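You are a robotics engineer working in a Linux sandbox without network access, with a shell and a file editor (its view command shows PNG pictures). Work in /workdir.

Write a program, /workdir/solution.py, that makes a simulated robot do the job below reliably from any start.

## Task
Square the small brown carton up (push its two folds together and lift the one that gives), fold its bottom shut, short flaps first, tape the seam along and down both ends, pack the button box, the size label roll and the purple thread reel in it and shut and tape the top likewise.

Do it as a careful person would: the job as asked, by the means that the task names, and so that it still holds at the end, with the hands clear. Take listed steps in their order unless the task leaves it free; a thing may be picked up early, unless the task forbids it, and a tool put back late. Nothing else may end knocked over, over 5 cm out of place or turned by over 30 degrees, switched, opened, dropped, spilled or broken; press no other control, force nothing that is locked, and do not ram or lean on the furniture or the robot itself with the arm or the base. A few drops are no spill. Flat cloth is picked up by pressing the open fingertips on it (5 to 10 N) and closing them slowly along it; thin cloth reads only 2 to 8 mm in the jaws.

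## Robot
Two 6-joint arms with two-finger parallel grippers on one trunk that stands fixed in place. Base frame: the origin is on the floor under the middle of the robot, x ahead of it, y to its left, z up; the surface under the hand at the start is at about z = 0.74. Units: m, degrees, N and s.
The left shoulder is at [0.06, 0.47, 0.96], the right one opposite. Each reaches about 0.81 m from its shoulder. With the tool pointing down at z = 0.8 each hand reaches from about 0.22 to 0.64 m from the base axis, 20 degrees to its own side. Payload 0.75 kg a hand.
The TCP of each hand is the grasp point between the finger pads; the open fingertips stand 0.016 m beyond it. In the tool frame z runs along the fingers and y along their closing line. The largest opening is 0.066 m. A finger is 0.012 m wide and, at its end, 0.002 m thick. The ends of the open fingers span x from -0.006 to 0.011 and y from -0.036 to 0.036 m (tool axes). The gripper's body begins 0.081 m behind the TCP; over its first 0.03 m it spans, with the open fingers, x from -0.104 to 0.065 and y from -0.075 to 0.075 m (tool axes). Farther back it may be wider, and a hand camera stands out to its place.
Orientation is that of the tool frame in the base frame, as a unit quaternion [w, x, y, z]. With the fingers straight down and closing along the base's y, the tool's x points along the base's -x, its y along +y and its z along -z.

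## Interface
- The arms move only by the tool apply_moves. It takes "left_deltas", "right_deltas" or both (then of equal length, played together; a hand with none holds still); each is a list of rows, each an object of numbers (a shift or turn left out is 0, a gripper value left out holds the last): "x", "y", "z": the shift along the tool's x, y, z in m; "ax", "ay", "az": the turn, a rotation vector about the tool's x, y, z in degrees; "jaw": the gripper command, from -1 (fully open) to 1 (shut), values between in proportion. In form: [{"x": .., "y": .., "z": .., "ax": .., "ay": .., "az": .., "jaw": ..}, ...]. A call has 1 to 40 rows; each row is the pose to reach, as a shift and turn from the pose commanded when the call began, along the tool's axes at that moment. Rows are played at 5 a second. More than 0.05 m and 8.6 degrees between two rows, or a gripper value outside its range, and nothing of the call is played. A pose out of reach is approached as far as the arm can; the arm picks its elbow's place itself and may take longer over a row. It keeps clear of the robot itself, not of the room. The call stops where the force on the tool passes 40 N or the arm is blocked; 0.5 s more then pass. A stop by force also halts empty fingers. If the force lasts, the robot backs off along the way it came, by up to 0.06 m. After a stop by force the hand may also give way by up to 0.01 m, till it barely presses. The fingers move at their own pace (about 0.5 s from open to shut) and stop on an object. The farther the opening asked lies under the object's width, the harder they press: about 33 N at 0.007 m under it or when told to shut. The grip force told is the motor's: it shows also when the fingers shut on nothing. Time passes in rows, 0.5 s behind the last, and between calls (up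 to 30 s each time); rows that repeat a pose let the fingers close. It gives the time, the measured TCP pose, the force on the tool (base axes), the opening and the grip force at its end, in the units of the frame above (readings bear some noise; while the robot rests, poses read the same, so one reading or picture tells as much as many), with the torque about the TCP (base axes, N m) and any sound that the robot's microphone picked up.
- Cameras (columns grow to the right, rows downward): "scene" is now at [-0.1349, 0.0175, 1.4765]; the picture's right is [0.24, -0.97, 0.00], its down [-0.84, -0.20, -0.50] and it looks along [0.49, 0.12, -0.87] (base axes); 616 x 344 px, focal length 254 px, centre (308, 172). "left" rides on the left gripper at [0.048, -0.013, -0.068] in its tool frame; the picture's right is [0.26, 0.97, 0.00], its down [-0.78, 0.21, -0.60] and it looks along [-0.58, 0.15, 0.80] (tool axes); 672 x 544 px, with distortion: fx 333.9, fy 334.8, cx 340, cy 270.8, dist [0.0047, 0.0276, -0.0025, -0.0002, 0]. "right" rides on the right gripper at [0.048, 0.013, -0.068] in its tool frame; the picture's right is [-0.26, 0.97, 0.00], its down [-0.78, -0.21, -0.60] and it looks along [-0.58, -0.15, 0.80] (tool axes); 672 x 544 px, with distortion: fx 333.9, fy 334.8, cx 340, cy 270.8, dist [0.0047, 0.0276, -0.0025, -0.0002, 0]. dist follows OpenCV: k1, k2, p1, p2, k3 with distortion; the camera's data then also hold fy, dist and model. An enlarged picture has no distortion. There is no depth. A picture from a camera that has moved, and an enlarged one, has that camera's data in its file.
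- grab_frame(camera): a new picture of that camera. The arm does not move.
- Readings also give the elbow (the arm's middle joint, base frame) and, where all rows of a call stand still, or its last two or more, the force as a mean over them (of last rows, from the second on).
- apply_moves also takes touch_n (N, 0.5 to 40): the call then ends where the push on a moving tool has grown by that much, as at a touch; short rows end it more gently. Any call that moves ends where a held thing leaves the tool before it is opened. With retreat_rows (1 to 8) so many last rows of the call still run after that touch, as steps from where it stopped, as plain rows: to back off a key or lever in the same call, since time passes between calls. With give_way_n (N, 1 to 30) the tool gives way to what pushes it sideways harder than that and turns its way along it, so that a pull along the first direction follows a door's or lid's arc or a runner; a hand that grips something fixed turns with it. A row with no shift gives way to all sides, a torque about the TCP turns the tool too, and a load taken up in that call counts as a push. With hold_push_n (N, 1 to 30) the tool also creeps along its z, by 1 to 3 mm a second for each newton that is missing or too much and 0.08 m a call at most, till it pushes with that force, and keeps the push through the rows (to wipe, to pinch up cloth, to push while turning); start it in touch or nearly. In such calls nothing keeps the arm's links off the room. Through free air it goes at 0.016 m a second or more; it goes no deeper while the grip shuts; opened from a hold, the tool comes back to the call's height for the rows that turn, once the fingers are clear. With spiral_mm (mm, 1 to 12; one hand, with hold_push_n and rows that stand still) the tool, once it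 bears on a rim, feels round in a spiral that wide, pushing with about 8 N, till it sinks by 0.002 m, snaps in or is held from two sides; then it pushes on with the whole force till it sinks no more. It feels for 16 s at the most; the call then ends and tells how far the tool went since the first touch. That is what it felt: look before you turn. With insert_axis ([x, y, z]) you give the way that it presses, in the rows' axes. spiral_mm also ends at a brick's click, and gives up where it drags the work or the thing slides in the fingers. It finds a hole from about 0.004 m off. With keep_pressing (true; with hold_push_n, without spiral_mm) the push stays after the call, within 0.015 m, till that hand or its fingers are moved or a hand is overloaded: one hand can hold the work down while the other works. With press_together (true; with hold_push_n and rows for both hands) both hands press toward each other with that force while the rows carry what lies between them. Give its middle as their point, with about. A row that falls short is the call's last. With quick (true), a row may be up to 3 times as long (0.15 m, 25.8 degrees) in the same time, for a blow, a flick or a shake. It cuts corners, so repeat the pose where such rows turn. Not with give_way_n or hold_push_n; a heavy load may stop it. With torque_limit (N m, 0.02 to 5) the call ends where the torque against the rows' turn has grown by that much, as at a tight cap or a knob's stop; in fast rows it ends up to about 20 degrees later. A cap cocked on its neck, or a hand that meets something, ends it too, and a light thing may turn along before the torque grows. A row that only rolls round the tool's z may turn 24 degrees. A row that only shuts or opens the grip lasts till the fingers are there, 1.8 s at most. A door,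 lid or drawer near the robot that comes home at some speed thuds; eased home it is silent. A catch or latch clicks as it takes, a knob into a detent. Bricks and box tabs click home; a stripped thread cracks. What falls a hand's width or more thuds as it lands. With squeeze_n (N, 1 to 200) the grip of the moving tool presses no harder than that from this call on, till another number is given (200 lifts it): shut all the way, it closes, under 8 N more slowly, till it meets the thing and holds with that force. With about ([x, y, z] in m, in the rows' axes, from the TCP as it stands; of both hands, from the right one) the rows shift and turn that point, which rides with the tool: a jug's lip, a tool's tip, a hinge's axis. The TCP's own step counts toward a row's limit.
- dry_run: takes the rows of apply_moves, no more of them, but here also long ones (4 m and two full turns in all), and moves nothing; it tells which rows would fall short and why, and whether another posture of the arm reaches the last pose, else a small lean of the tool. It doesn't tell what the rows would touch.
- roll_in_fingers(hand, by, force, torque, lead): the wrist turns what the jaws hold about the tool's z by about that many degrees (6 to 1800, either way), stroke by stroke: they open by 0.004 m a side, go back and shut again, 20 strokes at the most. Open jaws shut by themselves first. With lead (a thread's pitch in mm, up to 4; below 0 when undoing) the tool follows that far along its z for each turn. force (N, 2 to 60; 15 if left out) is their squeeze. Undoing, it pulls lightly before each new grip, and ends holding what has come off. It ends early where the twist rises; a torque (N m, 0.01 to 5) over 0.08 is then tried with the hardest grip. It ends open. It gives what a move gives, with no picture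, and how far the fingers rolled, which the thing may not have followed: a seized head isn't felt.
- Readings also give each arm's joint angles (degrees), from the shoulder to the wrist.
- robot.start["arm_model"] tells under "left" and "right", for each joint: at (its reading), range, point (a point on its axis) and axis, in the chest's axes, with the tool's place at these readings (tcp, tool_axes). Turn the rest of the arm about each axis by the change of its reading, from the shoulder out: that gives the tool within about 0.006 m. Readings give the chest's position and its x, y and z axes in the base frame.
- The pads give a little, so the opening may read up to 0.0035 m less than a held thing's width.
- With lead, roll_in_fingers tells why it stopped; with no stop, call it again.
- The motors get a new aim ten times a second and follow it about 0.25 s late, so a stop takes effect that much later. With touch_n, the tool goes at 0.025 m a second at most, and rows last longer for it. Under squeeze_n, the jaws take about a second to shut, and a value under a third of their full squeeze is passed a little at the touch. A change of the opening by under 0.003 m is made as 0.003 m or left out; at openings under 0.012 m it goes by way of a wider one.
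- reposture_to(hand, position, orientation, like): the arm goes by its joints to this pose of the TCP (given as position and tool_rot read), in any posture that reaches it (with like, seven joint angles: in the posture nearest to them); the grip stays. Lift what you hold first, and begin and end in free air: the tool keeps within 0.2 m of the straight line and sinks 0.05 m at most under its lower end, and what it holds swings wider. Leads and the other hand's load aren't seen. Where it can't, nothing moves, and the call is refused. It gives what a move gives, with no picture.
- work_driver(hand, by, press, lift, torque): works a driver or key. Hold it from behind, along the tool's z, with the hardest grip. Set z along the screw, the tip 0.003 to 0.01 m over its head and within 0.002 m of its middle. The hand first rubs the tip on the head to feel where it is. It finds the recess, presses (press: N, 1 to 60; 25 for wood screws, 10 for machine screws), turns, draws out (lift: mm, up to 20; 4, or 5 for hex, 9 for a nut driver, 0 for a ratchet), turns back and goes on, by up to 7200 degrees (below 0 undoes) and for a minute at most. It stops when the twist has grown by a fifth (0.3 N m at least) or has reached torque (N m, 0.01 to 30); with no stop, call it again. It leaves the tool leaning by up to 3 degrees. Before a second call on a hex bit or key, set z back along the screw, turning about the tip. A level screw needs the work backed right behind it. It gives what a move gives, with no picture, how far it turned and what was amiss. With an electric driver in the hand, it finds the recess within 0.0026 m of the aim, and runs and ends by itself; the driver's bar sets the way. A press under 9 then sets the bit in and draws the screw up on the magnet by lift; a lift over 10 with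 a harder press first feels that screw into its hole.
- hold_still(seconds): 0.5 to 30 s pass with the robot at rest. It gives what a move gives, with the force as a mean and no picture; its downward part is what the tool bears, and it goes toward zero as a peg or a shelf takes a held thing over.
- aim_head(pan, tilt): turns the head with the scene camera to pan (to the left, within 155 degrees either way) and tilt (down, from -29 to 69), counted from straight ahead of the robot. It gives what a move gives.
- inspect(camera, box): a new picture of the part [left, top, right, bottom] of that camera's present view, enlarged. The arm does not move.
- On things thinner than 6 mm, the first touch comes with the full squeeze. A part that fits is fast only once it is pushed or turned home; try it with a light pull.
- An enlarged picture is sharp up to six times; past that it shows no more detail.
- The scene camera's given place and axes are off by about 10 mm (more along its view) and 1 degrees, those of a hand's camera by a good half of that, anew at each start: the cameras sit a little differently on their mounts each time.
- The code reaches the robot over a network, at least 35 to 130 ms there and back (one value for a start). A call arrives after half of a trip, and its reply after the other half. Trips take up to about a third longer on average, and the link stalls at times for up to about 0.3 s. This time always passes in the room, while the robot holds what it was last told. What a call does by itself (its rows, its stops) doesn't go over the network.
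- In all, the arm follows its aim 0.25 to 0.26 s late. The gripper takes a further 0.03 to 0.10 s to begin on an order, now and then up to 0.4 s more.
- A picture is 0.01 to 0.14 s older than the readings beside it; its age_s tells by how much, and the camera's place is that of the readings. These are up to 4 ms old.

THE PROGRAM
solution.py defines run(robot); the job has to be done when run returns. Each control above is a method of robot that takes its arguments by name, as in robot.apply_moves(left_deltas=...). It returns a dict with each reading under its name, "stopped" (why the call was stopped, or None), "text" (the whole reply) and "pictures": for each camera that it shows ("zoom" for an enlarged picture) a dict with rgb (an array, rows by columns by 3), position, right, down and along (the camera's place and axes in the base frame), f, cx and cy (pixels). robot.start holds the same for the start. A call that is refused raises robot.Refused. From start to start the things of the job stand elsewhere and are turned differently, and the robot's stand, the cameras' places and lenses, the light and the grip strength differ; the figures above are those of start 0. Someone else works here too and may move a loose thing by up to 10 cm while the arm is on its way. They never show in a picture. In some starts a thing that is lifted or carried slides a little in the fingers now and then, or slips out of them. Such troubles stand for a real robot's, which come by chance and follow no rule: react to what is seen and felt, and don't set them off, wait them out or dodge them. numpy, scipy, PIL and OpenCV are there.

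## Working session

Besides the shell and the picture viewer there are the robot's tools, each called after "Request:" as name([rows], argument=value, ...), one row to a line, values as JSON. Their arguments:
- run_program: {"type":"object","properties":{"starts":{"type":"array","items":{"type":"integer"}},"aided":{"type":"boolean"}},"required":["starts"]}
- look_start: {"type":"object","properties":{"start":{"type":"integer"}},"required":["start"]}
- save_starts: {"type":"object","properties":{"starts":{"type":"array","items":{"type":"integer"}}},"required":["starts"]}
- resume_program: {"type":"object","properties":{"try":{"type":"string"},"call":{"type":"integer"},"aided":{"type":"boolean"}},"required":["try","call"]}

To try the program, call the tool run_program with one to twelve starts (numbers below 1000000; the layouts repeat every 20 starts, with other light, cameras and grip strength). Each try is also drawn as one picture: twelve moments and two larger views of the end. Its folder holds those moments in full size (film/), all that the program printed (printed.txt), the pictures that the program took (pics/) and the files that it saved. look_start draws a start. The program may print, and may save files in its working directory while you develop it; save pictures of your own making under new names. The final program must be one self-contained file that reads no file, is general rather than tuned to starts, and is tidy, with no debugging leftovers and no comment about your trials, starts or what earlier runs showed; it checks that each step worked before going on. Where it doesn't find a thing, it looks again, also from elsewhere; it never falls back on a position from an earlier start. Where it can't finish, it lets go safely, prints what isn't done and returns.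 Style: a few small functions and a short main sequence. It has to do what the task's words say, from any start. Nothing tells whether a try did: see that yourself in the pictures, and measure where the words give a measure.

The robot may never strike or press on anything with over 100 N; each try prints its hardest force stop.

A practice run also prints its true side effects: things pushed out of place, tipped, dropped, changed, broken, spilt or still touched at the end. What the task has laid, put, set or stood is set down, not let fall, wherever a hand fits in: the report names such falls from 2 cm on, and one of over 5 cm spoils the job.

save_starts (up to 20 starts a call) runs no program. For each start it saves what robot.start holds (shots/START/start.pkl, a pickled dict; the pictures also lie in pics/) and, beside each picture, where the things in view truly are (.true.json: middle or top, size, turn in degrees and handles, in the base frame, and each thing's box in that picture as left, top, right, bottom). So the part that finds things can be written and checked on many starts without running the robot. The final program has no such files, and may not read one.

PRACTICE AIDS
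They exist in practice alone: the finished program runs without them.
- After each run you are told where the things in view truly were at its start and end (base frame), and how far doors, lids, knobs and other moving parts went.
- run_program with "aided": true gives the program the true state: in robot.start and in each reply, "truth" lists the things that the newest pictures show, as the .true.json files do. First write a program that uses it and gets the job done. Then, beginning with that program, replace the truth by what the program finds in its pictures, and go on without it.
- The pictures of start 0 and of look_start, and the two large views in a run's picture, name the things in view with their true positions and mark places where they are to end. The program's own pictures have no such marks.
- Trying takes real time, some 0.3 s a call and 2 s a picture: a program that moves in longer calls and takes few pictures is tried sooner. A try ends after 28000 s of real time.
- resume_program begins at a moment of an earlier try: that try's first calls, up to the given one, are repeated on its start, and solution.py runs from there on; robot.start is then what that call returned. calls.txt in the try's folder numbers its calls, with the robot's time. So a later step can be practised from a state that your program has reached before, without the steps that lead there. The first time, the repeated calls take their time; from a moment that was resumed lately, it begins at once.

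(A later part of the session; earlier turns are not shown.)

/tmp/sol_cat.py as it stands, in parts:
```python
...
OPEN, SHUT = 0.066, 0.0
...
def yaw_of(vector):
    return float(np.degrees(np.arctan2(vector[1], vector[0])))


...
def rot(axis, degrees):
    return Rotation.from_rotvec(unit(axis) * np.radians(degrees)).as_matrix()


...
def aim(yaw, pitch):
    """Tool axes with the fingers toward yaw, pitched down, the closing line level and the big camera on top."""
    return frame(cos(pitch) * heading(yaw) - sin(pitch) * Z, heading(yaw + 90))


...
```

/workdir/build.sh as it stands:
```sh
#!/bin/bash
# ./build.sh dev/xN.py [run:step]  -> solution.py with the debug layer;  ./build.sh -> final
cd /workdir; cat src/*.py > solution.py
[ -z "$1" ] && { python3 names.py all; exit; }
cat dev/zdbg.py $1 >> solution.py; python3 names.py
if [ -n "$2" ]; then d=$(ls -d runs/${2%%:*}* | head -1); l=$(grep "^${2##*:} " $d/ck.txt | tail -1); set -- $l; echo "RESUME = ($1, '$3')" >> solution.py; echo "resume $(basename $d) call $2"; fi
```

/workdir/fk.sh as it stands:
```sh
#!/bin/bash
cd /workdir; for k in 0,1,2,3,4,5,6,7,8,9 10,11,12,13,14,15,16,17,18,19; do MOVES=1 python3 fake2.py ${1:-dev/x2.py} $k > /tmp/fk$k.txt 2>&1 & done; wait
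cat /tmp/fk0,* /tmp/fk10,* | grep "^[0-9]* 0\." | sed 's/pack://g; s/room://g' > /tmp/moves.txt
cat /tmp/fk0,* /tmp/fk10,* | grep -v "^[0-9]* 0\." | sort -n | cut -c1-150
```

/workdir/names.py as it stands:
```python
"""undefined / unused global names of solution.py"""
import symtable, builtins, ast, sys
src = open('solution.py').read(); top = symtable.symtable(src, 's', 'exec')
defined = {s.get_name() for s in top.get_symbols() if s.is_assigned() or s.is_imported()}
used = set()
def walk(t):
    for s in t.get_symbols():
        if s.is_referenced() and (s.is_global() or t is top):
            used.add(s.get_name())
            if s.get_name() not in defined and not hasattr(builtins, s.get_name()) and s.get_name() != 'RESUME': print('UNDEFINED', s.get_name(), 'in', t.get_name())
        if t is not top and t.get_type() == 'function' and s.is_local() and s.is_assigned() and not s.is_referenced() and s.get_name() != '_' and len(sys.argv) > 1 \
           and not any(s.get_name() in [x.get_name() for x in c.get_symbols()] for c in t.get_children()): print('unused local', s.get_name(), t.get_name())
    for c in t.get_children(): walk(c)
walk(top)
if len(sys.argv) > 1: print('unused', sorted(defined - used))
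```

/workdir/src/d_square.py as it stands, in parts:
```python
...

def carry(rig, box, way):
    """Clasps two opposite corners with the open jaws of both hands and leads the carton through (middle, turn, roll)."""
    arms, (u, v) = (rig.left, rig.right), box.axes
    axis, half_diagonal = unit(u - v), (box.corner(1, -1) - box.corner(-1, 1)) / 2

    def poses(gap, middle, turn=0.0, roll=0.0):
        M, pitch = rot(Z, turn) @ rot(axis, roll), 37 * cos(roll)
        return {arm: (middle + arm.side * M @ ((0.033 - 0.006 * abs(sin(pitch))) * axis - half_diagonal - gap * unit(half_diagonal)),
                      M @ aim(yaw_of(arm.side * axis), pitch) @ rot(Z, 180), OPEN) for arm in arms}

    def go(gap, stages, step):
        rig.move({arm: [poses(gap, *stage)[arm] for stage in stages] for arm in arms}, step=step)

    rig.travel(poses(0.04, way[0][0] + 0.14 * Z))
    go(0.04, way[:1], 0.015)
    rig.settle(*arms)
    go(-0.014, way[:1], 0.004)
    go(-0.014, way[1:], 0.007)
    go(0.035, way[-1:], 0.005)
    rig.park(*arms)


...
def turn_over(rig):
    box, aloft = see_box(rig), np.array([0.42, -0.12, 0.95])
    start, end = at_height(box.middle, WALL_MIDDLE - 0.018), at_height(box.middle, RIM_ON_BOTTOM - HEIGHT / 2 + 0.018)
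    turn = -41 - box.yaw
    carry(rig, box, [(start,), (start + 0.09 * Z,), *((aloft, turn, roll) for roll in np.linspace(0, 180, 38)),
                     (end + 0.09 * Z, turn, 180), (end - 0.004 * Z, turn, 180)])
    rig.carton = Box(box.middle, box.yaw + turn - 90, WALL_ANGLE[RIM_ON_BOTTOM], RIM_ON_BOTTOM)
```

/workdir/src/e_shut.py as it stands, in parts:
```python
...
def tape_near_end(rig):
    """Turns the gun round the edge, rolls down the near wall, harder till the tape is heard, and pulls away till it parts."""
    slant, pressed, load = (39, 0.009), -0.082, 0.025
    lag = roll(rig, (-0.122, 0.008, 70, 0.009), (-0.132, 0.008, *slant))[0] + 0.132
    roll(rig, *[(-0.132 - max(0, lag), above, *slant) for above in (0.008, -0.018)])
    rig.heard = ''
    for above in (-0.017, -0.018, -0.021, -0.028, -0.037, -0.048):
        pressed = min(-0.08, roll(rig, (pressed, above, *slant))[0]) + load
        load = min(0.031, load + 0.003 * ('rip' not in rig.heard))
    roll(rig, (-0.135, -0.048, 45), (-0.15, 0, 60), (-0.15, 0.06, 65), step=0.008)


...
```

```bash
cd /workdir && python3 - <<'E'
import re
p='src/e_shut.py'; s=open(p).read()
s=s.replace("slant, pressed, load = (39, 0.009), -0.082, 0.025","slant, pressed, load = (39, 0.009), -0.078, 0.024")
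open(p,'w').write(s)
p='src/d_square.py'; s=open(p).read()
s=s.replace('''def carry(rig, box, way):
    """Clasps two opposite corners with the open jaws of both hands and leads the carton through (middle, turn, roll)."""''','''def carry(rig, box, way, flip=0):
    """Clasps two opposite corners with the open jaws, rolled by flip, and leads the carton through (middle, turn, roll)."""''')
s=s.replace("M @ aim(yaw_of(arm.side * axis), pitch) @ rot(Z, 180), OPEN)","M @ aim(yaw_of(arm.side * axis), pitch) @ rot(Z, flip), OPEN)")
s=s.replace("(end + 0.09 * Z, turn, 180), (end - 0.004 * Z, turn, 180)])","(end + 0.09 * Z, turn, 180), (end - 0.004 * Z, turn, 180)], flip=180)")
open(p,'w').write(s)
E
./build.sh; time ./fk.sh 2>&1 | tail -40 | cut -c1-200
```

```text
unused local p subdivide
unused local R subdivide
unused local jaw subdivide
unused local floor travel
unused local picture genexpr
unused local count blobs
unused local labels blobs
unused local turn placed
unused local score fit_parts
unused local covered agreement
unused local nudge calibrate
unused local shifts see_box
unused local along drag_into_reach
unused local steep tipping_path
unused local lower_tip tipping_path
unused local turns overbend
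unused local side carrying_paths
unused local flip carrying_paths
unused local lean carrying_paths
unused local M poses
unused local pitch poses
unused local axis bending_path
unused local p gun_lying
unused local roll gun_lying
unused local turn sliding_paths
unused local R sliding_paths
unused local lag tape_near_end
unused local across tape_shows
unused local bare free_places
unused local foot free_places
unused ['run']
park                 L reach          -5 lay 13 @L reach | lays 13 lines L reach
t=1269
t=1281
3make_room           L reach          -1 lay 14 @1564 | lays 14 lines 1564
4open_and_stand      L button box      1 lay 19 @955 | lays 17,19 lines 955,971,975
4open_and_stand      L button box    -16 lay 1 @971 | lays 1,4,5,6,9 lines 952,955,971,975
4open_and_stand      L q2              2 lay 13 @955 | lays 12,13 lines 952,955,971,975
4open_and_stand      L reach         -12 lay 12 @971 | lays 12,13 lines 955,971
4open_and_stand      L table           2 lay 7 @955 | lays 0,1,2,3,4,5,6,7,8,9 lines 955,971
4open_and_stand      L table           3 lay 19 @955 | lays 10,11,13,14,15,16,17,18,19 lines 955,971
4open_and_stand      R button box      5 lay 7 @913 | lays 7 lines 913,915
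4open_and_stand      R gun             6 lay 7 @967 | lays 7 lines 967
7fold_long_flaps     R BOX            11 lay 15 @P1236 | lays 10,13,15,16 lines P1236
7fold_long_flaps     R BOX            11 lay 2 @P1236 | lays 1,2,3,4,5,8 lines P1236
8tape                R BOX             6 lay 7 @T1309 | lays 7 lines T1309
9turn_over           L thread reel     3 lay 14 @1132 | lays 14,16,17 lines 1132
10pack               L leaflet       -22 lay 8 @1515 | lays 1,4,7,8 lines 1515,1517,1518
10pack               L leaflet       -58 lay 13 @1515 | lays 10,11,13 lines 1513,1515,1517,1518,1564,T1565
10pack               L q2              3 lay 8 @1515 | lays 8 lines 1515,1517
10pack               L reach          -0 lay 19 @1564 | lays 19 lines 1564
10pack               L reach          -1 lay 8 @1564 | lays 8 lines 1564
10pack               R reach         -32 lay 3 @1599 | lays 0,1,2,3,4,5,6,7,8,9 lines 1599,T1512
10pack               R reach         -37 lay 14 @1599 | lays 10,11,12,13,14,15,16,17,18,19 lines 1513,1599
12fold_long_flaps    R BOX            11 lay 13 @P1236 | lays 10,13,15,16 lines P1236
12fold_long_flaps    R BOX            11 lay 5 @P1236 | lays 1,2,3,4,5,8 lines P1236
13tape               L q2              2 lay 17 @1368 | lays 11,12,13,14,17,19 lines 1368,1386
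13tape               L q2              2 lay 5 @1368 | lays 5,6 lines 1368,1386
13tape               L reach          -5 lay 12 @1368 | lays 11,12,13,14,17,19 lines 1368
13tape               L reach         -11 lay 6 @1368 | lays 5,6 lines 1368
13tape               R BOX             6 lay 7 @T1309 | lays 7 lines T1309
13tape               R deck           -4 lay 15 @1736 | lays 10,13,15,16 lines 1736
13tape               R deck           -4 lay 4 @1736 | lays 1,2,3,4,5,8 lines 1736
real	1m17.132s
user	2m23.146s
sys	0m0.395s
```

```bash
cd /workdir && ./build.sh dev/x2.py >/dev/null; tail -5 solution.py
```

```text
watch('crease', lambda r, *a: r or log('    CREASE failed'))
def look(rig):
    snap(half=0.22)
TEST = [s for _, s in STEPS] + [look]
def run(robot): run_steps(robot, TEST)
```

Request:
run_program(starts=[52,93,51,67,40,41,22,23,24,65,28,37], aided=true)

```text
start 52: the program ran to its end; ended at 1616 s after 676 calls; force stops 0; side effects: none; picture: runs/094_start52/film.png
truly, at the start (base frame, m): small brown carton middle [0.387, -0.248, 0.742], turned -98.0 degrees; button box middle [0.328, 0.02, 0.756], turned -165.0 degrees; small brown carton inside top [0.346, -0.243, 0.808], turned -98.0 degrees; size label roll middle [0.367, -0.063, 0.755], turned 95.0 degrees; purple thread reel middle [0.52, -0.057, 0.769], turned -29.0 degrees; green thumb knob middle [0.399, 0.11, 0.757], turned -90.0 degrees; blue thumb knob middle [0.451, 0.11, 0.757], turned -90.0 degrees; tension spring middle [0.399, 0.16, 0.757], turned -90.0 degrees; yellow thumb knob middle [0.503, 0.11, 0.757], turned -90.0 degrees; tension spring middle [0.451, 0.16, 0.757], turned -90.0 degrees; spring peg board middle [0.477, 0.135, 0.747],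 turned -90.0 degrees; tension spring middle [0.503, 0.16, 0.757], turned -90.0 degrees; small brown carton left bottom flap middle [0.315, -0.208, 0.748], turned to 0.0 degrees (shut 90.0, open 0.0); red thumb knob middle [0.555, 0.11, 0.757], turned -90.0 degrees; small brown carton back bottom flap middle [0.289, -0.366, 0.75], turned to 0.0 degrees (shut 90.0, open 0.0); small brown carton left wall middle [0.391, -0.219, 0.748], turned to 2.0 degrees (shut 90.0, open 0.0)
truly, at the end (base frame, m): small brown carton middle [0.429, -0.087, 0.79], turned -39.0 degrees; button box middle [0.367, -0.1, 0.763], turned -128.0 degrees; small brown carton inside top [0.387, -0.139, 0.748], turned -39.0 degrees; size label roll middle [0.429, -0.128, 0.761], turned 118.0 degrees; purple thread reel middle [0.381, -0.167, 0.774], turned 164.0 degrees; eyelet bar middle [0.412, 0.34, 0.75], turned -88.0 degrees; red tape gun middle [0.468, -0.561, 0.769], turned 6.0 degrees; tension spring middle [0.399, 0.16, 0.757], turned -90.0 degrees; tension spring middle [0.451, 0.16, 0.757], turned -90.0 degrees; green thumb knob middle [0.399, 0.11, 0.757], turned -90.0 degrees; disc peg board middle [0.477, 0.545, 0.753], turned -90.0 degrees; blue thumb knob middle [0.451, 0.11, 0.757], turned -90.0 degrees; tension spring middle [0.503, 0.16, 0.757], turned -90.0 degrees
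truly, parts that move: small brown carton left bottom flap turns from 90 (shut) to 0 (open) degrees: 0 at the start, -0.8 to 140.8 on the way, 89.7 at the end; small brown carton back bottom flap turns from 90 (shut) to 0 (open) degrees: 0 at the start, -2.1 to 90.4 on the way, 90 at the end; small brown carton left wall turns from 90 (shut) to 0 (open) degrees: 2 at the start, 2 to 134.2 on the way, 87.2 at the end; small brown carton back wall turns from 90 (shut) to 0 (open) degrees: 178 at the start, 45.8 to 178 on the way, 92.8 at the end; small brown carton back top flap turns from 90 (shut) to 0 (open) degrees: 0 at the start, -1.1 to 90.4 on the way, 89.4 at the end; small brown carton front bottom flap turns from 90 (shut) to 0 (open) degrees: 0 at the start, -1.2 to 90.4 on the way, 90 at the end; small brown carton front top flap turns from 90 (shut) to 0 (open) degrees: 0 at the start, -1.6 to 90.4 on the way, 90.4 at the end; small brown carton left top flap turns from 90 (shut) to 0 (open) degrees: 0 at the start, -0.7 to 143.5 on the way, 90 at the end

start 93: the program ran to its end; ended at 1872 s after 761 calls; force stops 0; side effects: none; picture: runs/094_start93/film.png
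truly, at the start (base frame, m): small brown carton middle [0.361, -0.241, 0.742], turned -73.0 degrees; button box middle [0.572, 0.003, 0.756], turned -18.0 degrees; small brown carton inside top [0.321, -0.253, 0.808], turned -73.0 degrees; size label roll middle [0.294, -0.04, 0.755], turned -21.0 degrees; purple thread reel middle [0.391, -0.043, 0.769], turned -178.0 degrees; green thumb knob middle [0.349, 0.11, 0.757], turned -90.0 degrees; blue thumb knob middle [0.401, 0.11, 0.757], turned -90.0 degrees; yellow thumb knob middle [0.453, 0.11, 0.757], turned -90.0 degrees; tension spring middle [0.349, 0.16, 0.757], turned -90.0 degrees; tension spring middle [0.401, 0.16, 0.757], turned -90.0 degrees; spring peg board middle [0.427, 0.135, 0.747], turned -90.0 degrees; tension spring middle [0.453, 0.16, 0.757], turned -90.0 degrees; red thumb knob middle [0.505, 0.11, 0.757], turned -90.0 degrees; small brown carton back bottom flap middle [0.322, -0.389, 0.75], turned to 0.0 degrees (shut 90.0, open 0.0); tension spring middle [0.505, 0.16, 0.757], turned -90.0 degrees; small brown carton back wall middle [0.4, -0.365, 0.75], turned to 178.0 degrees (shut 90.0, open 0.0)
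truly, at the end (base frame, m): small brown carton middle [0.348, -0.249, 0.79], turned 147.0 degrees; button box middle [0.357, -0.147, 0.763], turned -122.0 degrees; small brown carton inside top [0.384, -0.193, 0.748], turned 147.0 degrees; size label roll middle [0.43, -0.178, 0.762], turned 149.0 degrees; purple thread reel middle [0.37, -0.223, 0.772], turned 93.0 degrees; eyelet bar middle [0.362, 0.34, 0.75], turned -88.0 degrees; red tape gun middle [0.414, -0.566, 0.769], turned 8.0 degrees; tension spring middle [0.349, 0.16, 0.757], turned -90.0 degrees; tension spring middle [0.401, 0.16, 0.757], turned -90.0 degrees; disc peg board middle [0.427, 0.545, 0.753], turned -90.0 degrees; green thumb knob middle [0.349, 0.11, 0.757], turned -90.0 degrees; small brown carton front top flap middle [0.366, -0.222, 0.838], turned to 90.2 degrees (shut 90.0, open 0.0); tension spring middle [0.453, 0.16, 0.757], turned -90.0 degrees; blue thumb knob middle [0.401, 0.11, 0.757], turned -90.0 degrees; spring peg board middle [0.427, 0.135, 0.747], turned -90.0 degrees; small brown carton left top flap middle [0.434, -0.228, 0.834], turned to 90.1 degrees (shut 90.0, open 0.0)
truly, parts that move: small brown carton back bottom flap turns from 90 (shut) to 0 (open) degrees: 0 at the start, -8.5 to 90.4 on the way, 90 at the end; small brown carton back wall turns from 90 (shut) to 0 (open) degrees: 178 at the start, 46.6 to 178 on the way, 93 at the end; small brown carton front bottom flap turns from 90 (shut) to 0 (open) degrees: 0 at the start, -10 to 90.4 on the way, 90 at the end; small brown carton left bottom flap turns from 90 (shut) to 0 (open) degrees: 0 at the start, -0.3 to 144 on the way, 89.7 at the end; small brown carton back top flap turns from 90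 (shut) to 0 (open) degrees: 0 at the start, -1.8 to 90.4 on the way, 90.4 at the end; small brown carton left wall turns from 90 (shut) to 0 (open) degrees: 2 at the start, 2 to 133.4 on the way, 87 at the end; small brown carton front top flap turns from 90 (shut) to 0 (open) degrees: 0 at the start, -2.4 to 90.4 on the way, 90.2 at the end; small brown carton left top flap turns from 90 (shut) to 0 (open) degrees: 0 at the start, -0.7 to 143.7 on the way, 90.1 at the end

start 51: the program ran to its end; ended at 1512 s after 628 calls; force stops 0; side effects: none; picture: runs/094_start51/film.png
truly, at the start (base frame, m): small brown carton middle [0.477, -0.015, 0.742], turned -90.0 degrees; button box middle [0.45, 0.182, 0.756], turned -127.0 degrees; small brown carton inside top [0.435, -0.015, 0.808], turned -90.0 degrees; size label roll middle [0.542, 0.146, 0.755], turned 175.0 degrees; purple thread reel middle [0.683, 0.195, 0.769], turned 120.0 degrees; green thumb knob middle [0.449, 0.31, 0.757], turned -90.0 degrees; blue thumb knob middle [0.501, 0.31, 0.757], turned -90.0 degrees; small brown carton back bottom flap middle [0.396, -0.145, 0.75], turned to 0.0 degrees (shut 90.0, open 0.0); tension spring middle [0.449, 0.36, 0.757], turned -90.0 degrees; small brown carton front bottom flap middle [0.396, -0.015, 0.742], turned to 0.0 degrees (shut 90.0, open 0.0); small brown carton left bottom flap middle [0.4, 0.015, 0.748], turned to 0.0 degrees (shut 90.0, open 0.0); tension spring middle [0.501, 0.36, 0.757], turned -90.0 degrees; yellow thumb knob middle [0.553, 0.31, 0.757], turned -90.0 degrees; spring peg board middle [0.527, 0.335, 0.747], turned -90.0 degrees; small brown carton back wall middle [0.477, -0.145, 0.75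], turned to 178.0 degrees (shut 90.0, open 0.0); tension spring middle [0.553, 0.36, 0.757], turned -90.0 degrees
truly, at the end (base frame, m): small brown carton middle [0.455, -0.06, 0.79], turned -38.0 degrees; button box middle [0.395, -0.069, 0.763], turned -131.0 degrees; size label roll middle [0.468, -0.106, 0.762], turned -171.0 degrees; purple thread reel middle [0.399, -0.147, 0.772], turned 153.0 degrees; tension spring middle [0.449, 0.36, 0.757], turned -90.0 degrees; green thumb knob middle [0.449, 0.31, 0.757], turned -90.0 degrees; tension spring middle [0.501, 0.36, 0.757], turned -90.0 degrees; blue thumb knob middle [0.501, 0.31, 0.757], turned -90.0 degrees; yellow t-shirt middle [0.536, -0.607, 0.763], its own corners (two of the hem, then the upper outer ends) [[0.447, -0.627, 0.742], [0.517, -0.686, 0.755], [0.591, -0.695, 0.751], [0.501, -0.506, 0.741]], the middle of its top edge [0.643, -0.64, 0.754], 24% lying open; eyelet bar middle [0.462, 0.54, 0.75], turned -88.0 degrees; spring peg board middle [0.527, 0.335, 0.747], turned -90.0 degrees; tension spring middle [0.553, 0.36, 0.757], turned -90.0 degrees; yellow thumb knob middle [0.553, 0.31, 0.757], turned -90.0 degrees
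truly, parts that move: small brown carton back bottom flap turns from 90 (shut) to 0 (open) degrees: 0 at the start, -3 to 90.4 on the way, 90 at the end; small brown carton front bottom flap turns from 90 (shut) to 0 (open) degrees: 0 at the start, -1.3 to 90.4 on the way, 90 at the end; small brown carton left bottom flap turns from 90 (shut) to 0 (open) degrees: 0 at the start, 0 to 144.2 on the way, 89.7 at the end; small brown carton back wall turns from 90 (shut) to 0 (open) degrees: 178 at the start, 47.1 to 178 on the way, 91.4 at the end; small brown carton right bottom flap turns from 90 (shut) to 0 (open) degrees: -0 at the start, -0 to 142.2 on the way, 89.6 at the end; small brown carton left wall turns from 90 (shut) to 0 (open) degrees: 2 at the start, 2 to 132.9 on the way, 88.6 at the end; small brown carton left top flap turns from 90 (shut) to 0 (open) degrees: 0 at the start, -0.6 to 143.6 on the way, 90 at the end; small brown carton front top flap turns from 90 (shut) to 0 (open) degrees: 0 at the start, -1.4 to 90.4 on the way, 90.4 at the end

start 67: the program ran to its end; ended at 1683 s after 681 calls; force stops 0; side effects: none; picture: runs/094_start67/film.png
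truly, at the start (base frame, m): small brown carton middle [0.427, 0.035, 0.742], turned -90.0 degrees; button box middle [0.323, 0.178, 0.756], turned 143.0 degrees; small brown carton inside top [0.385, 0.035, 0.808], turned -90.0 degrees; size label roll middle [0.447, 0.23, 0.755], turned -90.0 degrees; purple thread reel middle [0.593, 0.256, 0.769], turned 13.0 degrees; green thumb knob middle [0.399, 0.36, 0.757], turned -90.0 degrees; small brown carton back bottom flap middle [0.346, -0.095, 0.75], turned to 0.0 degrees (shut 90.0, open 0.0); blue thumb knob middle [0.451, 0.36, 0.757], turned -90.0 degrees; tension spring middle [0.399, 0.41, 0.757], turned -90.0 degrees; small brown carton left bottom flap middle [0.35, 0.065, 0.748], turned to 0.0 degrees (shut 90.0, open 0.0); yellow thumb knob middle [0.503, 0.36, 0.757], turned -90.0 degrees; small brown carton left wall middle [0.427, 0.065, 0.748], turned to 2.0 degrees (shut 90.0, open 0.0); small brown carton front bottom flap middle [0.346, 0.035, 0.742], turned to 0.0 degrees (shut 90.0, open 0.0); tension spring middle [0.451, 0.41, 0.757], turned -90.0 degrees; small brown carton back wall middle [0.427, -0.095, 0.75], turned to 178.0 degrees (shut 90.0, open 0.0); spring peg board middle [0.477, 0.385, 0.747], turned -90.0 degrees
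truly, at the end (base frame, m): small brown carton middle [0.436, -0.058, 0.79], turned -37.0 degrees; button box middle [0.369, -0.073, 0.763], turned 54.0 degrees; size label roll middle [0.445, -0.11, 0.762], turned 130.0 degrees; purple thread reel middle [0.384, -0.149, 0.772], turned -22.0 degrees; green thumb knob middle [0.399, 0.36, 0.757], turned -90.0 degrees; tension spring middle [0.399, 0.41, 0.757], turned -90.0 degrees; blue thumb knob middle [0.451, 0.36, 0.757], turned -90.0 degrees; tension spring middle [0.451, 0.41, 0.757], turned -90.0 degrees; yellow t-shirt middle [0.486, -0.557, 0.763], its own corners (two of the hem, then the upper outer ends) [[0.397, -0.577, 0.742], [0.467, -0.636, 0.755], [0.541, -0.645, 0.751], [0.451, -0.456, 0.741]], the middle of its top edge [0.593, -0.59, 0.754], 24% lying open; spring peg board middle [0.477, 0.385, 0.747], turned -90.0 degrees; yellow thumb knob middle [0.503, 0.36, 0.757], turned -90.0 degrees; tension spring middle [0.503, 0.41, 0.757], turned -90.0 degrees; eyelet bar middle [0.412, 0.59, 0.75], turned -88.0 degrees; red thumb knob middle [0.555, 0.36, 0.757], turned -90.0 degrees; tension spring middle [0.555, 0.41, 0.757], turned -90.0 degrees; red tape gun middle [0.469, -0.317, 0.769], turned 8.0 degrees
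truly, parts that move: small brown carton back bottom flap turns from 90 (shut) to 0 (open) degrees: 0 at the start, -3.1 to 90.4 on the way, 90 at the end; small brown carton left bottom flap turns from 90 (shut) to 0 (open) degrees: 0 at the start, -0.1 to 141.9 on the way, 89.7 at the end; small brown carton left wall turns from 90 (shut) to 0 (open) degrees: 2 at the start, 2 to 135 on the way, 87.2 at the end; small brown carton front bottom flap turns from 90 (shut) to 0 (open) degrees: 0 at the start, -1.1 to 90.4 on the way, 90 at the end; small brown carton back wall turns from 90 (shut) to 0 (open) degrees: 178 at the start, 45 to 178 on the way, 92.8 at the end; small brown carton left top flap turns from 90 (shut) to 0 (open) degrees: 0 at the start, -0.8 to 144.9 on the way, 90.1 at the end; small brown carton right bottom flap turns from 90 (shut) to 0 (open) degrees: -0 at the start, -0.3 to 146.8 on the way, 89.6 at the end; small brown carton front top flap turns from 90 (shut) to 0 (open) degrees: 0 at the start, -1.5 to 90.4 on the way, 90.4 at the end

start 40: the program ran to its end; ended at 1539 s after 616 calls; force stops 0; side effects: none; picture: runs/094_start40/film.png
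truly, at the start (base frame, m): small brown carton middle [0.434, -0.114, 0.742], turned -102.0 degrees; button box middle [0.364, 0.104, 0.756], turned 82.0 degrees; small brown carton inside top [0.392, -0.105, 0.808], turned -102.0 degrees; size label roll middle [0.465, 0.052, 0.755], turned 161.0 degrees; purple thread reel middle [0.444, 0.179, 0.769], turned -99.0 degrees; small brown carton back wall middle [0.406, -0.24, 0.75], turned to 178.0 degrees (shut 90.0, open 0.0); small brown carton back bottom flap middle [0.326, -0.223, 0.75], turned to 0.0 degrees (shut 90.0, open 0.0); small brown carton front bottom flap middle [0.354, -0.096, 0.742], turned to 0.0 degrees (shut 90.0, open 0.0); small brown carton left wall middle [0.44, -0.084, 0.748], turned to 2.0 degrees (shut 90.0, open 0.0); small brown carton left bottom flap middle [0.364, -0.068, 0.748], turned to 0.0 degrees (shut 90.0, open 0.0); small brown carton back top flap middle [0.485, -0.258, 0.75], turned to 0.0 degrees (shut 90.0, open 0.0); small brown carton front top flap middle [0.513, -0.131, 0.742], turned to 0.0 degrees (shut 90.0, open 0.0); small brown carton left top flap middle [0.516, -0.101, 0.748], turned to 0.0 degrees (shut 90.0, open 0.0); green thumb knob middle [0.399, 0.26, 0.757], turned -90.0 degrees; blue thumb knob middle [0.451, 0.26, 0.757], turned -90.0 degrees; tension spring middle [0.399, 0.31, 0.757], turned -90.0 degrees
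truly, at the end (base frame, m): small brown carton middle [0.431, -0.058, 0.79], turned -34.0 degrees; button box middle [0.363, -0.074, 0.763], turned 55.0 degrees; small brown carton inside top [0.394, -0.113, 0.748], turned -34.0 degrees; size label roll middle [0.436, -0.093, 0.761], turned 165.0 degrees; purple thread reel middle [0.379, -0.138, 0.772], turned -76.0 degrees; tension spring middle [0.399, 0.31, 0.757], turned -90.0 degrees; green thumb knob middle [0.399, 0.26, 0.757], turned -90.0 degrees; tension spring middle [0.451, 0.31, 0.757], turned -90.0 degrees; eyelet bar middle [0.412, 0.49, 0.75], turned -88.0 degrees; blue thumb knob middle [0.451, 0.26, 0.757], turned -90.0 degrees; yellow t-shirt middle [0.486, -0.657, 0.763], its own corners (two of the hem, then the upper outer ends) [[0.397, -0.677, 0.742], [0.467, -0.736, 0.755], [0.541, -0.745, 0.751], [0.451, -0.556, 0.741]], the middle of its top edge [0.593, -0.69, 0.754], 24% lying open; red tape gun middle [0.484, -0.441, 0.769], turned -8.0 degrees; spring peg board middle [0.477, 0.285, 0.747], turned -90.0 degrees; tension spring middle [0.503, 0.31, 0.757], turned -90.0 degrees; yellow thumb knob middle [0.503, 0.26, 0.757], turned -90.0 degrees; tension spring middle [0.555, 0.31, 0.757], turned -90.0 degrees
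truly, parts that move: small brown carton back wall turns from 90 (shut) to 0 (open) degrees: 178 at the start, 47.7 to 178 on the way, 91.2 at the end; small brown carton back bottom flap turns from 90 (shut) to 0 (open) degrees: 0 at the start, -3.1 to 90.4 on the way, 90 at the end; small brown carton front bottom flap turns from 90 (shut) to 0 (open) degrees: 0 at the start, -1.5 to 90.4 on the way, 90 at the end; small brown carton left wall turns from 90 (shut) to 0 (open) degrees: 2 at the start, 2 to 132.3 on the way, 88.8 at the end; small brown carton left bottom flap turns from 90 (shut) to 0 (open) degrees: 0 at the start, -1 to 143.1 on the way, 89.6 at the end; small brown carton back top flap turns from 90 (shut) to 0 (open) degrees: 0 at the start, -1.4 to 90.4 on the way, 88.7 at the end; small brown carton front top flap turns from 90 (shut) to 0 (open) degrees: 0 at the start, -1.6 to 90.4 on the way, 90.4 at the end; small brown carton left top flap turns from 90 (shut) to 0 (open) degrees: 0 at the start, -0.9 to 143 on the way, 90 at the end

start 41: the program ran to its end; ended at 1593 s after 660 calls; force stops 0; side effects: none; picture: runs/094_start41/film.png
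truly, at the start (base frame, m): small brown carton middle [0.378, -0.118, 0.742], turned -87.0 degrees; button box middle [0.283, 0.024, 0.756], turned 83.0 degrees; small brown carton inside top [0.336, -0.12, 0.808], turned -87.0 degrees; size label roll middle [0.378, 0.09, 0.755], turned 88.0 degrees; purple thread reel middle [0.532, 0.101, 0.769], turned 134.0 degrees; green thumb knob middle [0.349, 0.21, 0.757], turned -90.0 degrees; blue thumb knob middle [0.401, 0.21, 0.757], turned -90.0 degrees; small brown carton back wall middle [0.386, -0.247, 0.75], turned to 178.0 degrees (shut 90.0, open 0.0); small brown carton back bottom flap middle [0.305, -0.252, 0.75], turned to 0.0 degrees (shut 90.0, open 0.0); yellow thumb knob middle [0.453, 0.21, 0.757], turned -90.0 degrees; tension spring middle [0.349, 0.26, 0.757], turned -90.0 degrees; small brown carton back top flap middle [0.467, -0.243, 0.75], turned to 0.0 degrees (shut 90.0, open 0.0); tension spring middle [0.401, 0.26, 0.757], turned -90.0 degrees; small brown carton left wall middle [0.377, -0.088, 0.748], turned to 2.0 degrees (shut 90.0, open 0.0); spring peg board middle [0.427, 0.235, 0.747], turned -90.0 degrees; small brown carton front bottom flap middle [0.297, -0.123, 0.742], turned to 0.0 degrees (shut 90.0, open 0.0)
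truly, at the end (base frame, m): small brown carton middle [0.415, -0.102, 0.79], turned -40.0 degrees; button box middle [0.365, -0.123, 0.762], turned 51.0 degrees; small brown carton inside top [0.372, -0.153, 0.748], turned -40.0 degrees; size label roll middle [0.418, -0.14, 0.762], turned 49.0 degrees; purple thread reel middle [0.356, -0.189, 0.774], turned 166.0 degrees; tension spring middle [0.349, 0.26, 0.757], turned -90.0 degrees; eyelet bar middle [0.362, 0.44, 0.75], turned -88.0 degrees; tension spring middle [0.401, 0.26, 0.757], turned -90.0 degrees; green thumb knob middle [0.349, 0.21, 0.757], turned -90.0 degrees; blue thumb knob middle [0.401, 0.21, 0.757], turned -90.0 degrees; tension spring middle [0.453, 0.26, 0.757], turned -90.0 degrees; spring peg board middle [0.427, 0.235, 0.747], turned -90.0 degrees; yellow t-shirt middle [0.436, -0.707, 0.763], its own corners (two of the hem, then the upper outer ends) [[0.347, -0.727, 0.742], [0.417, -0.786, 0.755], [0.491, -0.795, 0.751], [0.401, -0.606, 0.741]], the middle of its top edge [0.543, -0.74, 0.754], 24% lying open; yellow thumb knob middle [0.453, 0.21, 0.757], turned -90.0 degrees; red tape gun middle [0.51, -0.48, 0.769], turned -2.0 degrees; tension spring middle [0.505, 0.26, 0.757], turned -90.0 degrees
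truly, parts that move: small brown carton back wall turns from 90 (shut) to 0 (open) degrees: 178 at the start, 47.6 to 178 on the way, 90.6 at the end; small brown carton back bottom flap turns from 90 (shut) to 0 (open) degrees: 0 at the start, -1.9 to 90.4 on the way, 90 at the end; small brown carton back top flap turns from 90 (shut) to 0 (open) degrees: 0 at the start, -2.2 to 90.4 on the way, 89 at the end; small brown carton left wall turns from 90 (shut) to 0 (open) degrees: 2 at the start, 2 to 132.4 on the way, 89.4 at the end; small brown carton front bottom flap turns from 90 (shut) to 0 (open) degrees: 0 at the start, -1.4 to 90.4 on the way, 90 at the end; small brown carton left top flap turns from 90 (shut) to 0 (open) degrees: 0 at the start, -2.4 to 141.3 on the way, 90 at the end; small brown carton left bottom flap turns from 90 (shut) to 0 (open) degrees: 0 at the start, -1.3 to 141.7 on the way, 89.6 at the end; small brown carton front top flap turns from 90 (shut) to 0 (open) degrees: 0 at the start, -1.4 to 90.4 on the way, 90.4 at the end

start 22: the program ran to its end; ended at 1735 s after 690 calls; force stops 0; side effects: none; picture: runs/094_start22/film.png
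truly, at the start (base frame, m): small brown carton middle [0.354, -0.058, 0.742], turned -89.0 degrees; button box middle [0.325, 0.137, 0.756], turned -84.0 degrees; small brown carton inside top [0.312, -0.059, 0.808], turned -89.0 degrees; size label roll middle [0.445, 0.086, 0.755], turned -168.0 degrees; purple thread reel middle [0.485, 0.166, 0.769], turned -140.0 degrees; blue thumb knob middle [0.401, 0.31, 0.757], turned -90.0 degrees; green thumb knob middle [0.349, 0.31, 0.757], turned -90.0 degrees; small brown carton back wall middle [0.357, -0.188, 0.75], turned to 178.0 degrees (shut 90.0, open 0.0); small brown carton back bottom flap middle [0.275, -0.19, 0.75], turned to 0.0 degrees (shut 90.0, open 0.0); yellow thumb knob middle [0.453, 0.31, 0.757], turned -90.0 degrees; small brown carton left wall middle [0.353, -0.028, 0.748], turned to 2.0 degrees (shut 90.0, open 0.0); small brown carton front bottom flap middle [0.272, -0.06, 0.742], turned to 0.0 degrees (shut 90.0, open 0.0); small brown carton left bottom flap middle [0.276, -0.029, 0.748], turned to 0.0 degrees (shut 90.0, open 0.0); small brown carton back top flap middle [0.438, -0.186, 0.75], turned to 0.0 degrees (shut 90.0, open 0.0); tension spring middle [0.401, 0.36, 0.757], turned -90.0 degrees; tension spring middle [0.349, 0.36, 0.757], turned -90.0 degrees
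truly, at the end (base frame, m): small brown carton middle [0.4, -0.065, 0.79], turned -37.0 degrees; button box middle [0.338, -0.078, 0.763], turned -128.0 degrees; size label roll middle [0.415, -0.111, 0.762], turned 176.0 degrees; purple thread reel middle [0.345, -0.147, 0.772], turned 13.0 degrees; tension spring middle [0.349, 0.36, 0.757], turned -90.0 degrees; green thumb knob middle [0.349, 0.31, 0.757], turned -90.0 degrees; tension spring middle [0.401, 0.36, 0.757], turned -90.0 degrees; blue thumb knob middle [0.401, 0.31, 0.757], turned -90.0 degrees; yellow t-shirt middle [0.436, -0.607, 0.763], its own corners (two of the hem, then the upper outer ends) [[0.347, -0.627, 0.742], [0.417, -0.686, 0.755], [0.491, -0.695, 0.751], [0.401, -0.506, 0.741]], the middle of its top edge [0.543, -0.64, 0.754], 24% lying open; spring peg board middle [0.427, 0.335, 0.747], turned -90.0 degrees; tension spring middle [0.453, 0.36, 0.757], turned -90.0 degrees; yellow thumb knob middle [0.453, 0.31, 0.757], turned -90.0 degrees; eyelet bar middle [0.362, 0.54, 0.75], turned -88.0 degrees; tension spring middle [0.505, 0.36, 0.757], turned -90.0 degrees; red thumb knob middle [0.505, 0.31, 0.757], turned -90.0 degrees; red tape gun middle [0.506, -0.375, 0.769], turned 7.0 degrees
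truly, parts that move: small brown carton back wall turns from 90 (shut) to 0 (open) degrees: 178 at the start, 48.5 to 178 on the way, 91.7 at the end; small brown carton back bottom flap turns from 90 (shut) to 0 (open) degrees: 0 at the start, -2.2 to 90.4 on the way, 90 at the end; small brown carton left wall turns from 90 (shut) to 0 (open) degrees: 2 at the start, 2 to 131.5 on the way, 88.3 at the end; small brown carton front bottom flap turns from 90 (shut) to 0 (open) degrees: 0 at the start, -1.4 to 90.4 on the way, 90 at the end; small brown carton left bottom flap turns from 90 (shut) to 0 (open) degrees: 0 at the start, -1.4 to 143.3 on the way, 89.7 at the end; small brown carton back top flap turns from 90 (shut) to 0 (open) degrees: 0 at the start, -1.5 to 90.4 on the way, 89.3 at the end; small brown carton left top flap turns from 90 (shut) to 0 (open) degrees: 0 at the start, -0.3 to 143.6 on the way, 90.1 at the end; small brown carton front top flap turns from 90 (shut) to 0 (open) degrees: 0 at the start, -1.6 to 90.4 on the way, 90.4 at the end

start 23: the program ran to its end; ended at 1525 s after 590 calls; force stops 0; side effects: none; picture: runs/094_start23/film.png
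truly, at the start (base frame, m): small brown carton middle [0.347, -0.129, 0.742], turned -100.0 degrees; button box middle [0.437, 0.129, 0.756], turned 27.0 degrees; small brown carton inside top [0.306, -0.122, 0.808], turned -100.0 degrees; size label roll middle [0.311, 0.056, 0.755], turned 44.0 degrees; purple thread reel middle [0.454, 0.019, 0.769], turned 68.0 degrees; small brown carton back top flap middle [0.406, -0.271, 0.75], turned to 0.0 degrees (shut 90.0, open 0.0); blue thumb knob middle [0.401, 0.21, 0.757], turned -90.0 degrees; green thumb knob middle [0.349, 0.21, 0.757], turned -90.0 degrees; yellow thumb knob middle [0.453, 0.21, 0.757], turned -90.0 degrees; small brown carton back wall middle [0.326, -0.258, 0.75], turned to 178.0 degrees (shut 90.0, open 0.0); tension spring middle [0.401, 0.26, 0.757], turned -90.0 degrees; red thumb knob middle [0.505, 0.21, 0.757], turned -90.0 degrees; spring peg board middle [0.427, 0.235, 0.747], turned -90.0 degrees; small brown carton front top flap middle [0.428, -0.143, 0.742], turned to 0.0 degrees (shut 90.0, open 0.0); tension spring middle [0.349, 0.26, 0.757], turned -90.0 degrees; tension spring middle [0.453, 0.26, 0.757], turned -90.0 degrees
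truly, at the end (base frame, m): small brown carton middle [0.402, -0.111, 0.79], turned -38.0 degrees; button box middle [0.341, -0.123, 0.763], turned -130.0 degrees; purple thread reel middle [0.352, -0.197, 0.774], turned -101.0 degrees; tension spring middle [0.349, 0.26, 0.757], turned -90.0 degrees; eyelet bar middle [0.362, 0.44, 0.75], turned -88.0 degrees; tension spring middle [0.401, 0.26, 0.757], turned -90.0 degrees; green thumb knob middle [0.349, 0.21, 0.757], turned -90.0 degrees; blue thumb knob middle [0.401, 0.21, 0.757], turned -90.0 degrees; tension spring middle [0.453, 0.26, 0.757], turned -90.0 degrees; red tape gun middle [0.456, -0.485, 0.769], turned 9.0 degrees; spring peg board middle [0.427, 0.235, 0.747], turned -90.0 degrees; yellow t-shirt middle [0.436, -0.707, 0.763], its own corners (two of the hem, then the upper outer ends) [[0.347, -0.727, 0.742], [0.417, -0.786, 0.755], [0.491, -0.795, 0.751], [0.401, -0.606, 0.741]], the middle of its top edge [0.543, -0.74, 0.754], 24% lying open; yellow thumb knob middle [0.453, 0.21, 0.757], turned -90.0 degrees; tension spring middle [0.505, 0.26, 0.757], turned -90.0 degrees; red thumb knob middle [0.505, 0.21, 0.757], turned -90.0 degrees; small brown carton back top flap middle [0.345, -0.194, 0.838], turned to 89.4 degrees (shut 90.0, open 0.0)
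truly, parts that move: small brown carton back top flap turns from 90 (shut) to 0 (open) degrees: 0 at the start, -1.9 to 90.4 on the way, 89.4 at the end; small brown carton back wall turns from 90 (shut) to 0 (open) degrees: 178 at the start, 47.5 to 178 on the way, 92.4 at the end; small brown carton front top flap turns from 90 (shut) to 0 (open) degrees: 0 at the start, -1.5 to 90.4 on the way, 90.4 at the end; small brown carton back bottom flap turns from 90 (shut) to 0 (open) degrees: 0 at the start, -1.4 to 90.4 on the way, 90 at the end; small brown carton left wall turns from 90 (shut) to 0 (open) degrees: 2 at the start, 2 to 132.5 on the way, 87.6 at the end; small brown carton left top flap turns from 90 (shut) to 0 (open) degrees: 0 at the start, -0.5 to 142.9 on the way, 90 at the end; small brown carton left bottom flap turns from 90 (shut) to 0 (open) degrees: 0 at the start, -1.4 to 143.3 on the way, 89.7 at the end; small brown carton front bottom flap turns from 90 (shut) to 0 (open) degrees: 0 at the start, -1.4 to 90.4 on the way, 90 at the end

start 24: the program ran to its end; ended at 1462 s after 588 calls; force stops 1, the hardest at 40 N; side effects: none; picture: runs/094_start24/film.png
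truly, at the start (base frame, m): small brown carton middle [0.355, -0.105, 0.742], turned -96.0 degrees; button box middle [0.285, 0.063, 0.756], turned -98.0 degrees; small brown carton inside top [0.313, -0.101, 0.808], turned -96.0 degrees; size label roll middle [0.39, 0.071, 0.755], turned 93.0 degrees; purple thread reel middle [0.518, 0.095, 0.769], turned -23.0 degrees; small brown carton back wall middle [0.342, -0.235, 0.75], turned to 178.0 degrees (shut 90.0, open 0.0); green thumb knob middle [0.349, 0.21, 0.757], turned -90.0 degrees; blue thumb knob middle [0.401, 0.21, 0.757], turned -90.0 degrees; small brown carton back bottom flap middle [0.261, -0.226, 0.75], turned to 0.0 degrees (shut 90.0, open 0.0); small brown carton back top flap middle [0.423, -0.243, 0.75], turned to 0.0 degrees (shut 90.0, open 0.0); yellow thumb knob middle [0.453, 0.21, 0.757], turned -90.0 degrees; tension spring middle [0.349, 0.26, 0.757], turned -90.0 degrees; tension spring middle [0.401, 0.26, 0.757], turned -90.0 degrees; spring peg board middle [0.427, 0.235, 0.747], turned -90.0 degrees; small brown carton left wall middle [0.358, -0.075, 0.748], turned to 2.0 degrees (shut 90.0, open 0.0); small brown carton front bottom flap middle [0.274, -0.097, 0.742], turned to 0.0 degrees (shut 90.0, open 0.0)
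truly, at the end (base frame, m): small brown carton middle [0.366, -0.068, 0.79], turned -37.0 degrees; button box middle [0.307, -0.078, 0.763], turned -130.0 degrees; size label roll middle [0.372, -0.123, 0.762], turned 56.0 degrees; purple thread reel middle [0.32, -0.153, 0.774], turned 46.0 degrees; tension spring middle [0.349, 0.26, 0.757], turned -90.0 degrees; eyelet bar middle [0.362, 0.44, 0.75], turned -88.0 degrees; tension spring middle [0.401, 0.26, 0.757], turned -90.0 degrees; green thumb knob middle [0.349, 0.21, 0.757], turned -90.0 degrees; blue thumb knob middle [0.401, 0.21, 0.757], turned -90.0 degrees; red tape gun middle [0.499, -0.444, 0.789], turned 150.0 degrees; tension spring middle [0.453, 0.26, 0.757], turned -90.0 degrees; spring peg board middle [0.427, 0.235, 0.747], turned -90.0 degrees; yellow thumb knob middle [0.453, 0.21, 0.757], turned -90.0 degrees; yellow t-shirt middle [0.436, -0.707, 0.763], its own corners (two of the hem, then the upper outer ends) [[0.347, -0.727, 0.742], [0.417, -0.786, 0.755], [0.492, -0.795, 0.751], [0.401, -0.606, 0.741]], the middle of its top edge [0.543, -0.74, 0.754], 24% lying open; tension spring middle [0.505, 0.26, 0.757], turned -90.0 degrees; red thumb knob middle [0.505, 0.21, 0.757], turned -90.0 degrees
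truly, parts that move: small brown carton back wall turns from 90 (shut) to 0 (open) degrees: 178 at the start, 47.5 to 178 on the way, 92.7 at the end; small brown carton back bottom flap turns from 90 (shut) to 0 (open) degrees: 0 at the start, -1.3 to 90.4 on the way, 90 at the end; small brown carton back top flap turns from 90 (shut) to 0 (open) degrees: 0 at the start, -1.7 to 90.4 on the way, 89.9 at the end; small brown carton left wall turns from 90 (shut) to 0 (open) degrees: 2 at the start, 2 to 132.5 on the way, 87.3 at the end; small brown carton front bottom flap turns from 90 (shut) to 0 (open) degrees: 0 at the start, -1.6 to 90.4 on the way, 90 at the end; small brown carton left bottom flap turns from 90 (shut) to 0 (open) degrees: 0 at the start, -1.1 to 140.9 on the way, 89.7 at the end; small brown carton left top flap turns from 90 (shut) to 0 (open) degrees: 0 at the start, -0.2 to 141.9 on the way, 90 at the end; small brown carton front top flap turns from 90 (shut) to 0 (open) degrees: 0 at the start, -1.6 to 90.4 on the way, 90.4 at the end

start 65: the program ran to its end; ended at 1629 s after 647 calls; force stops 0; side effects: none; picture: runs/094_start65/film.png
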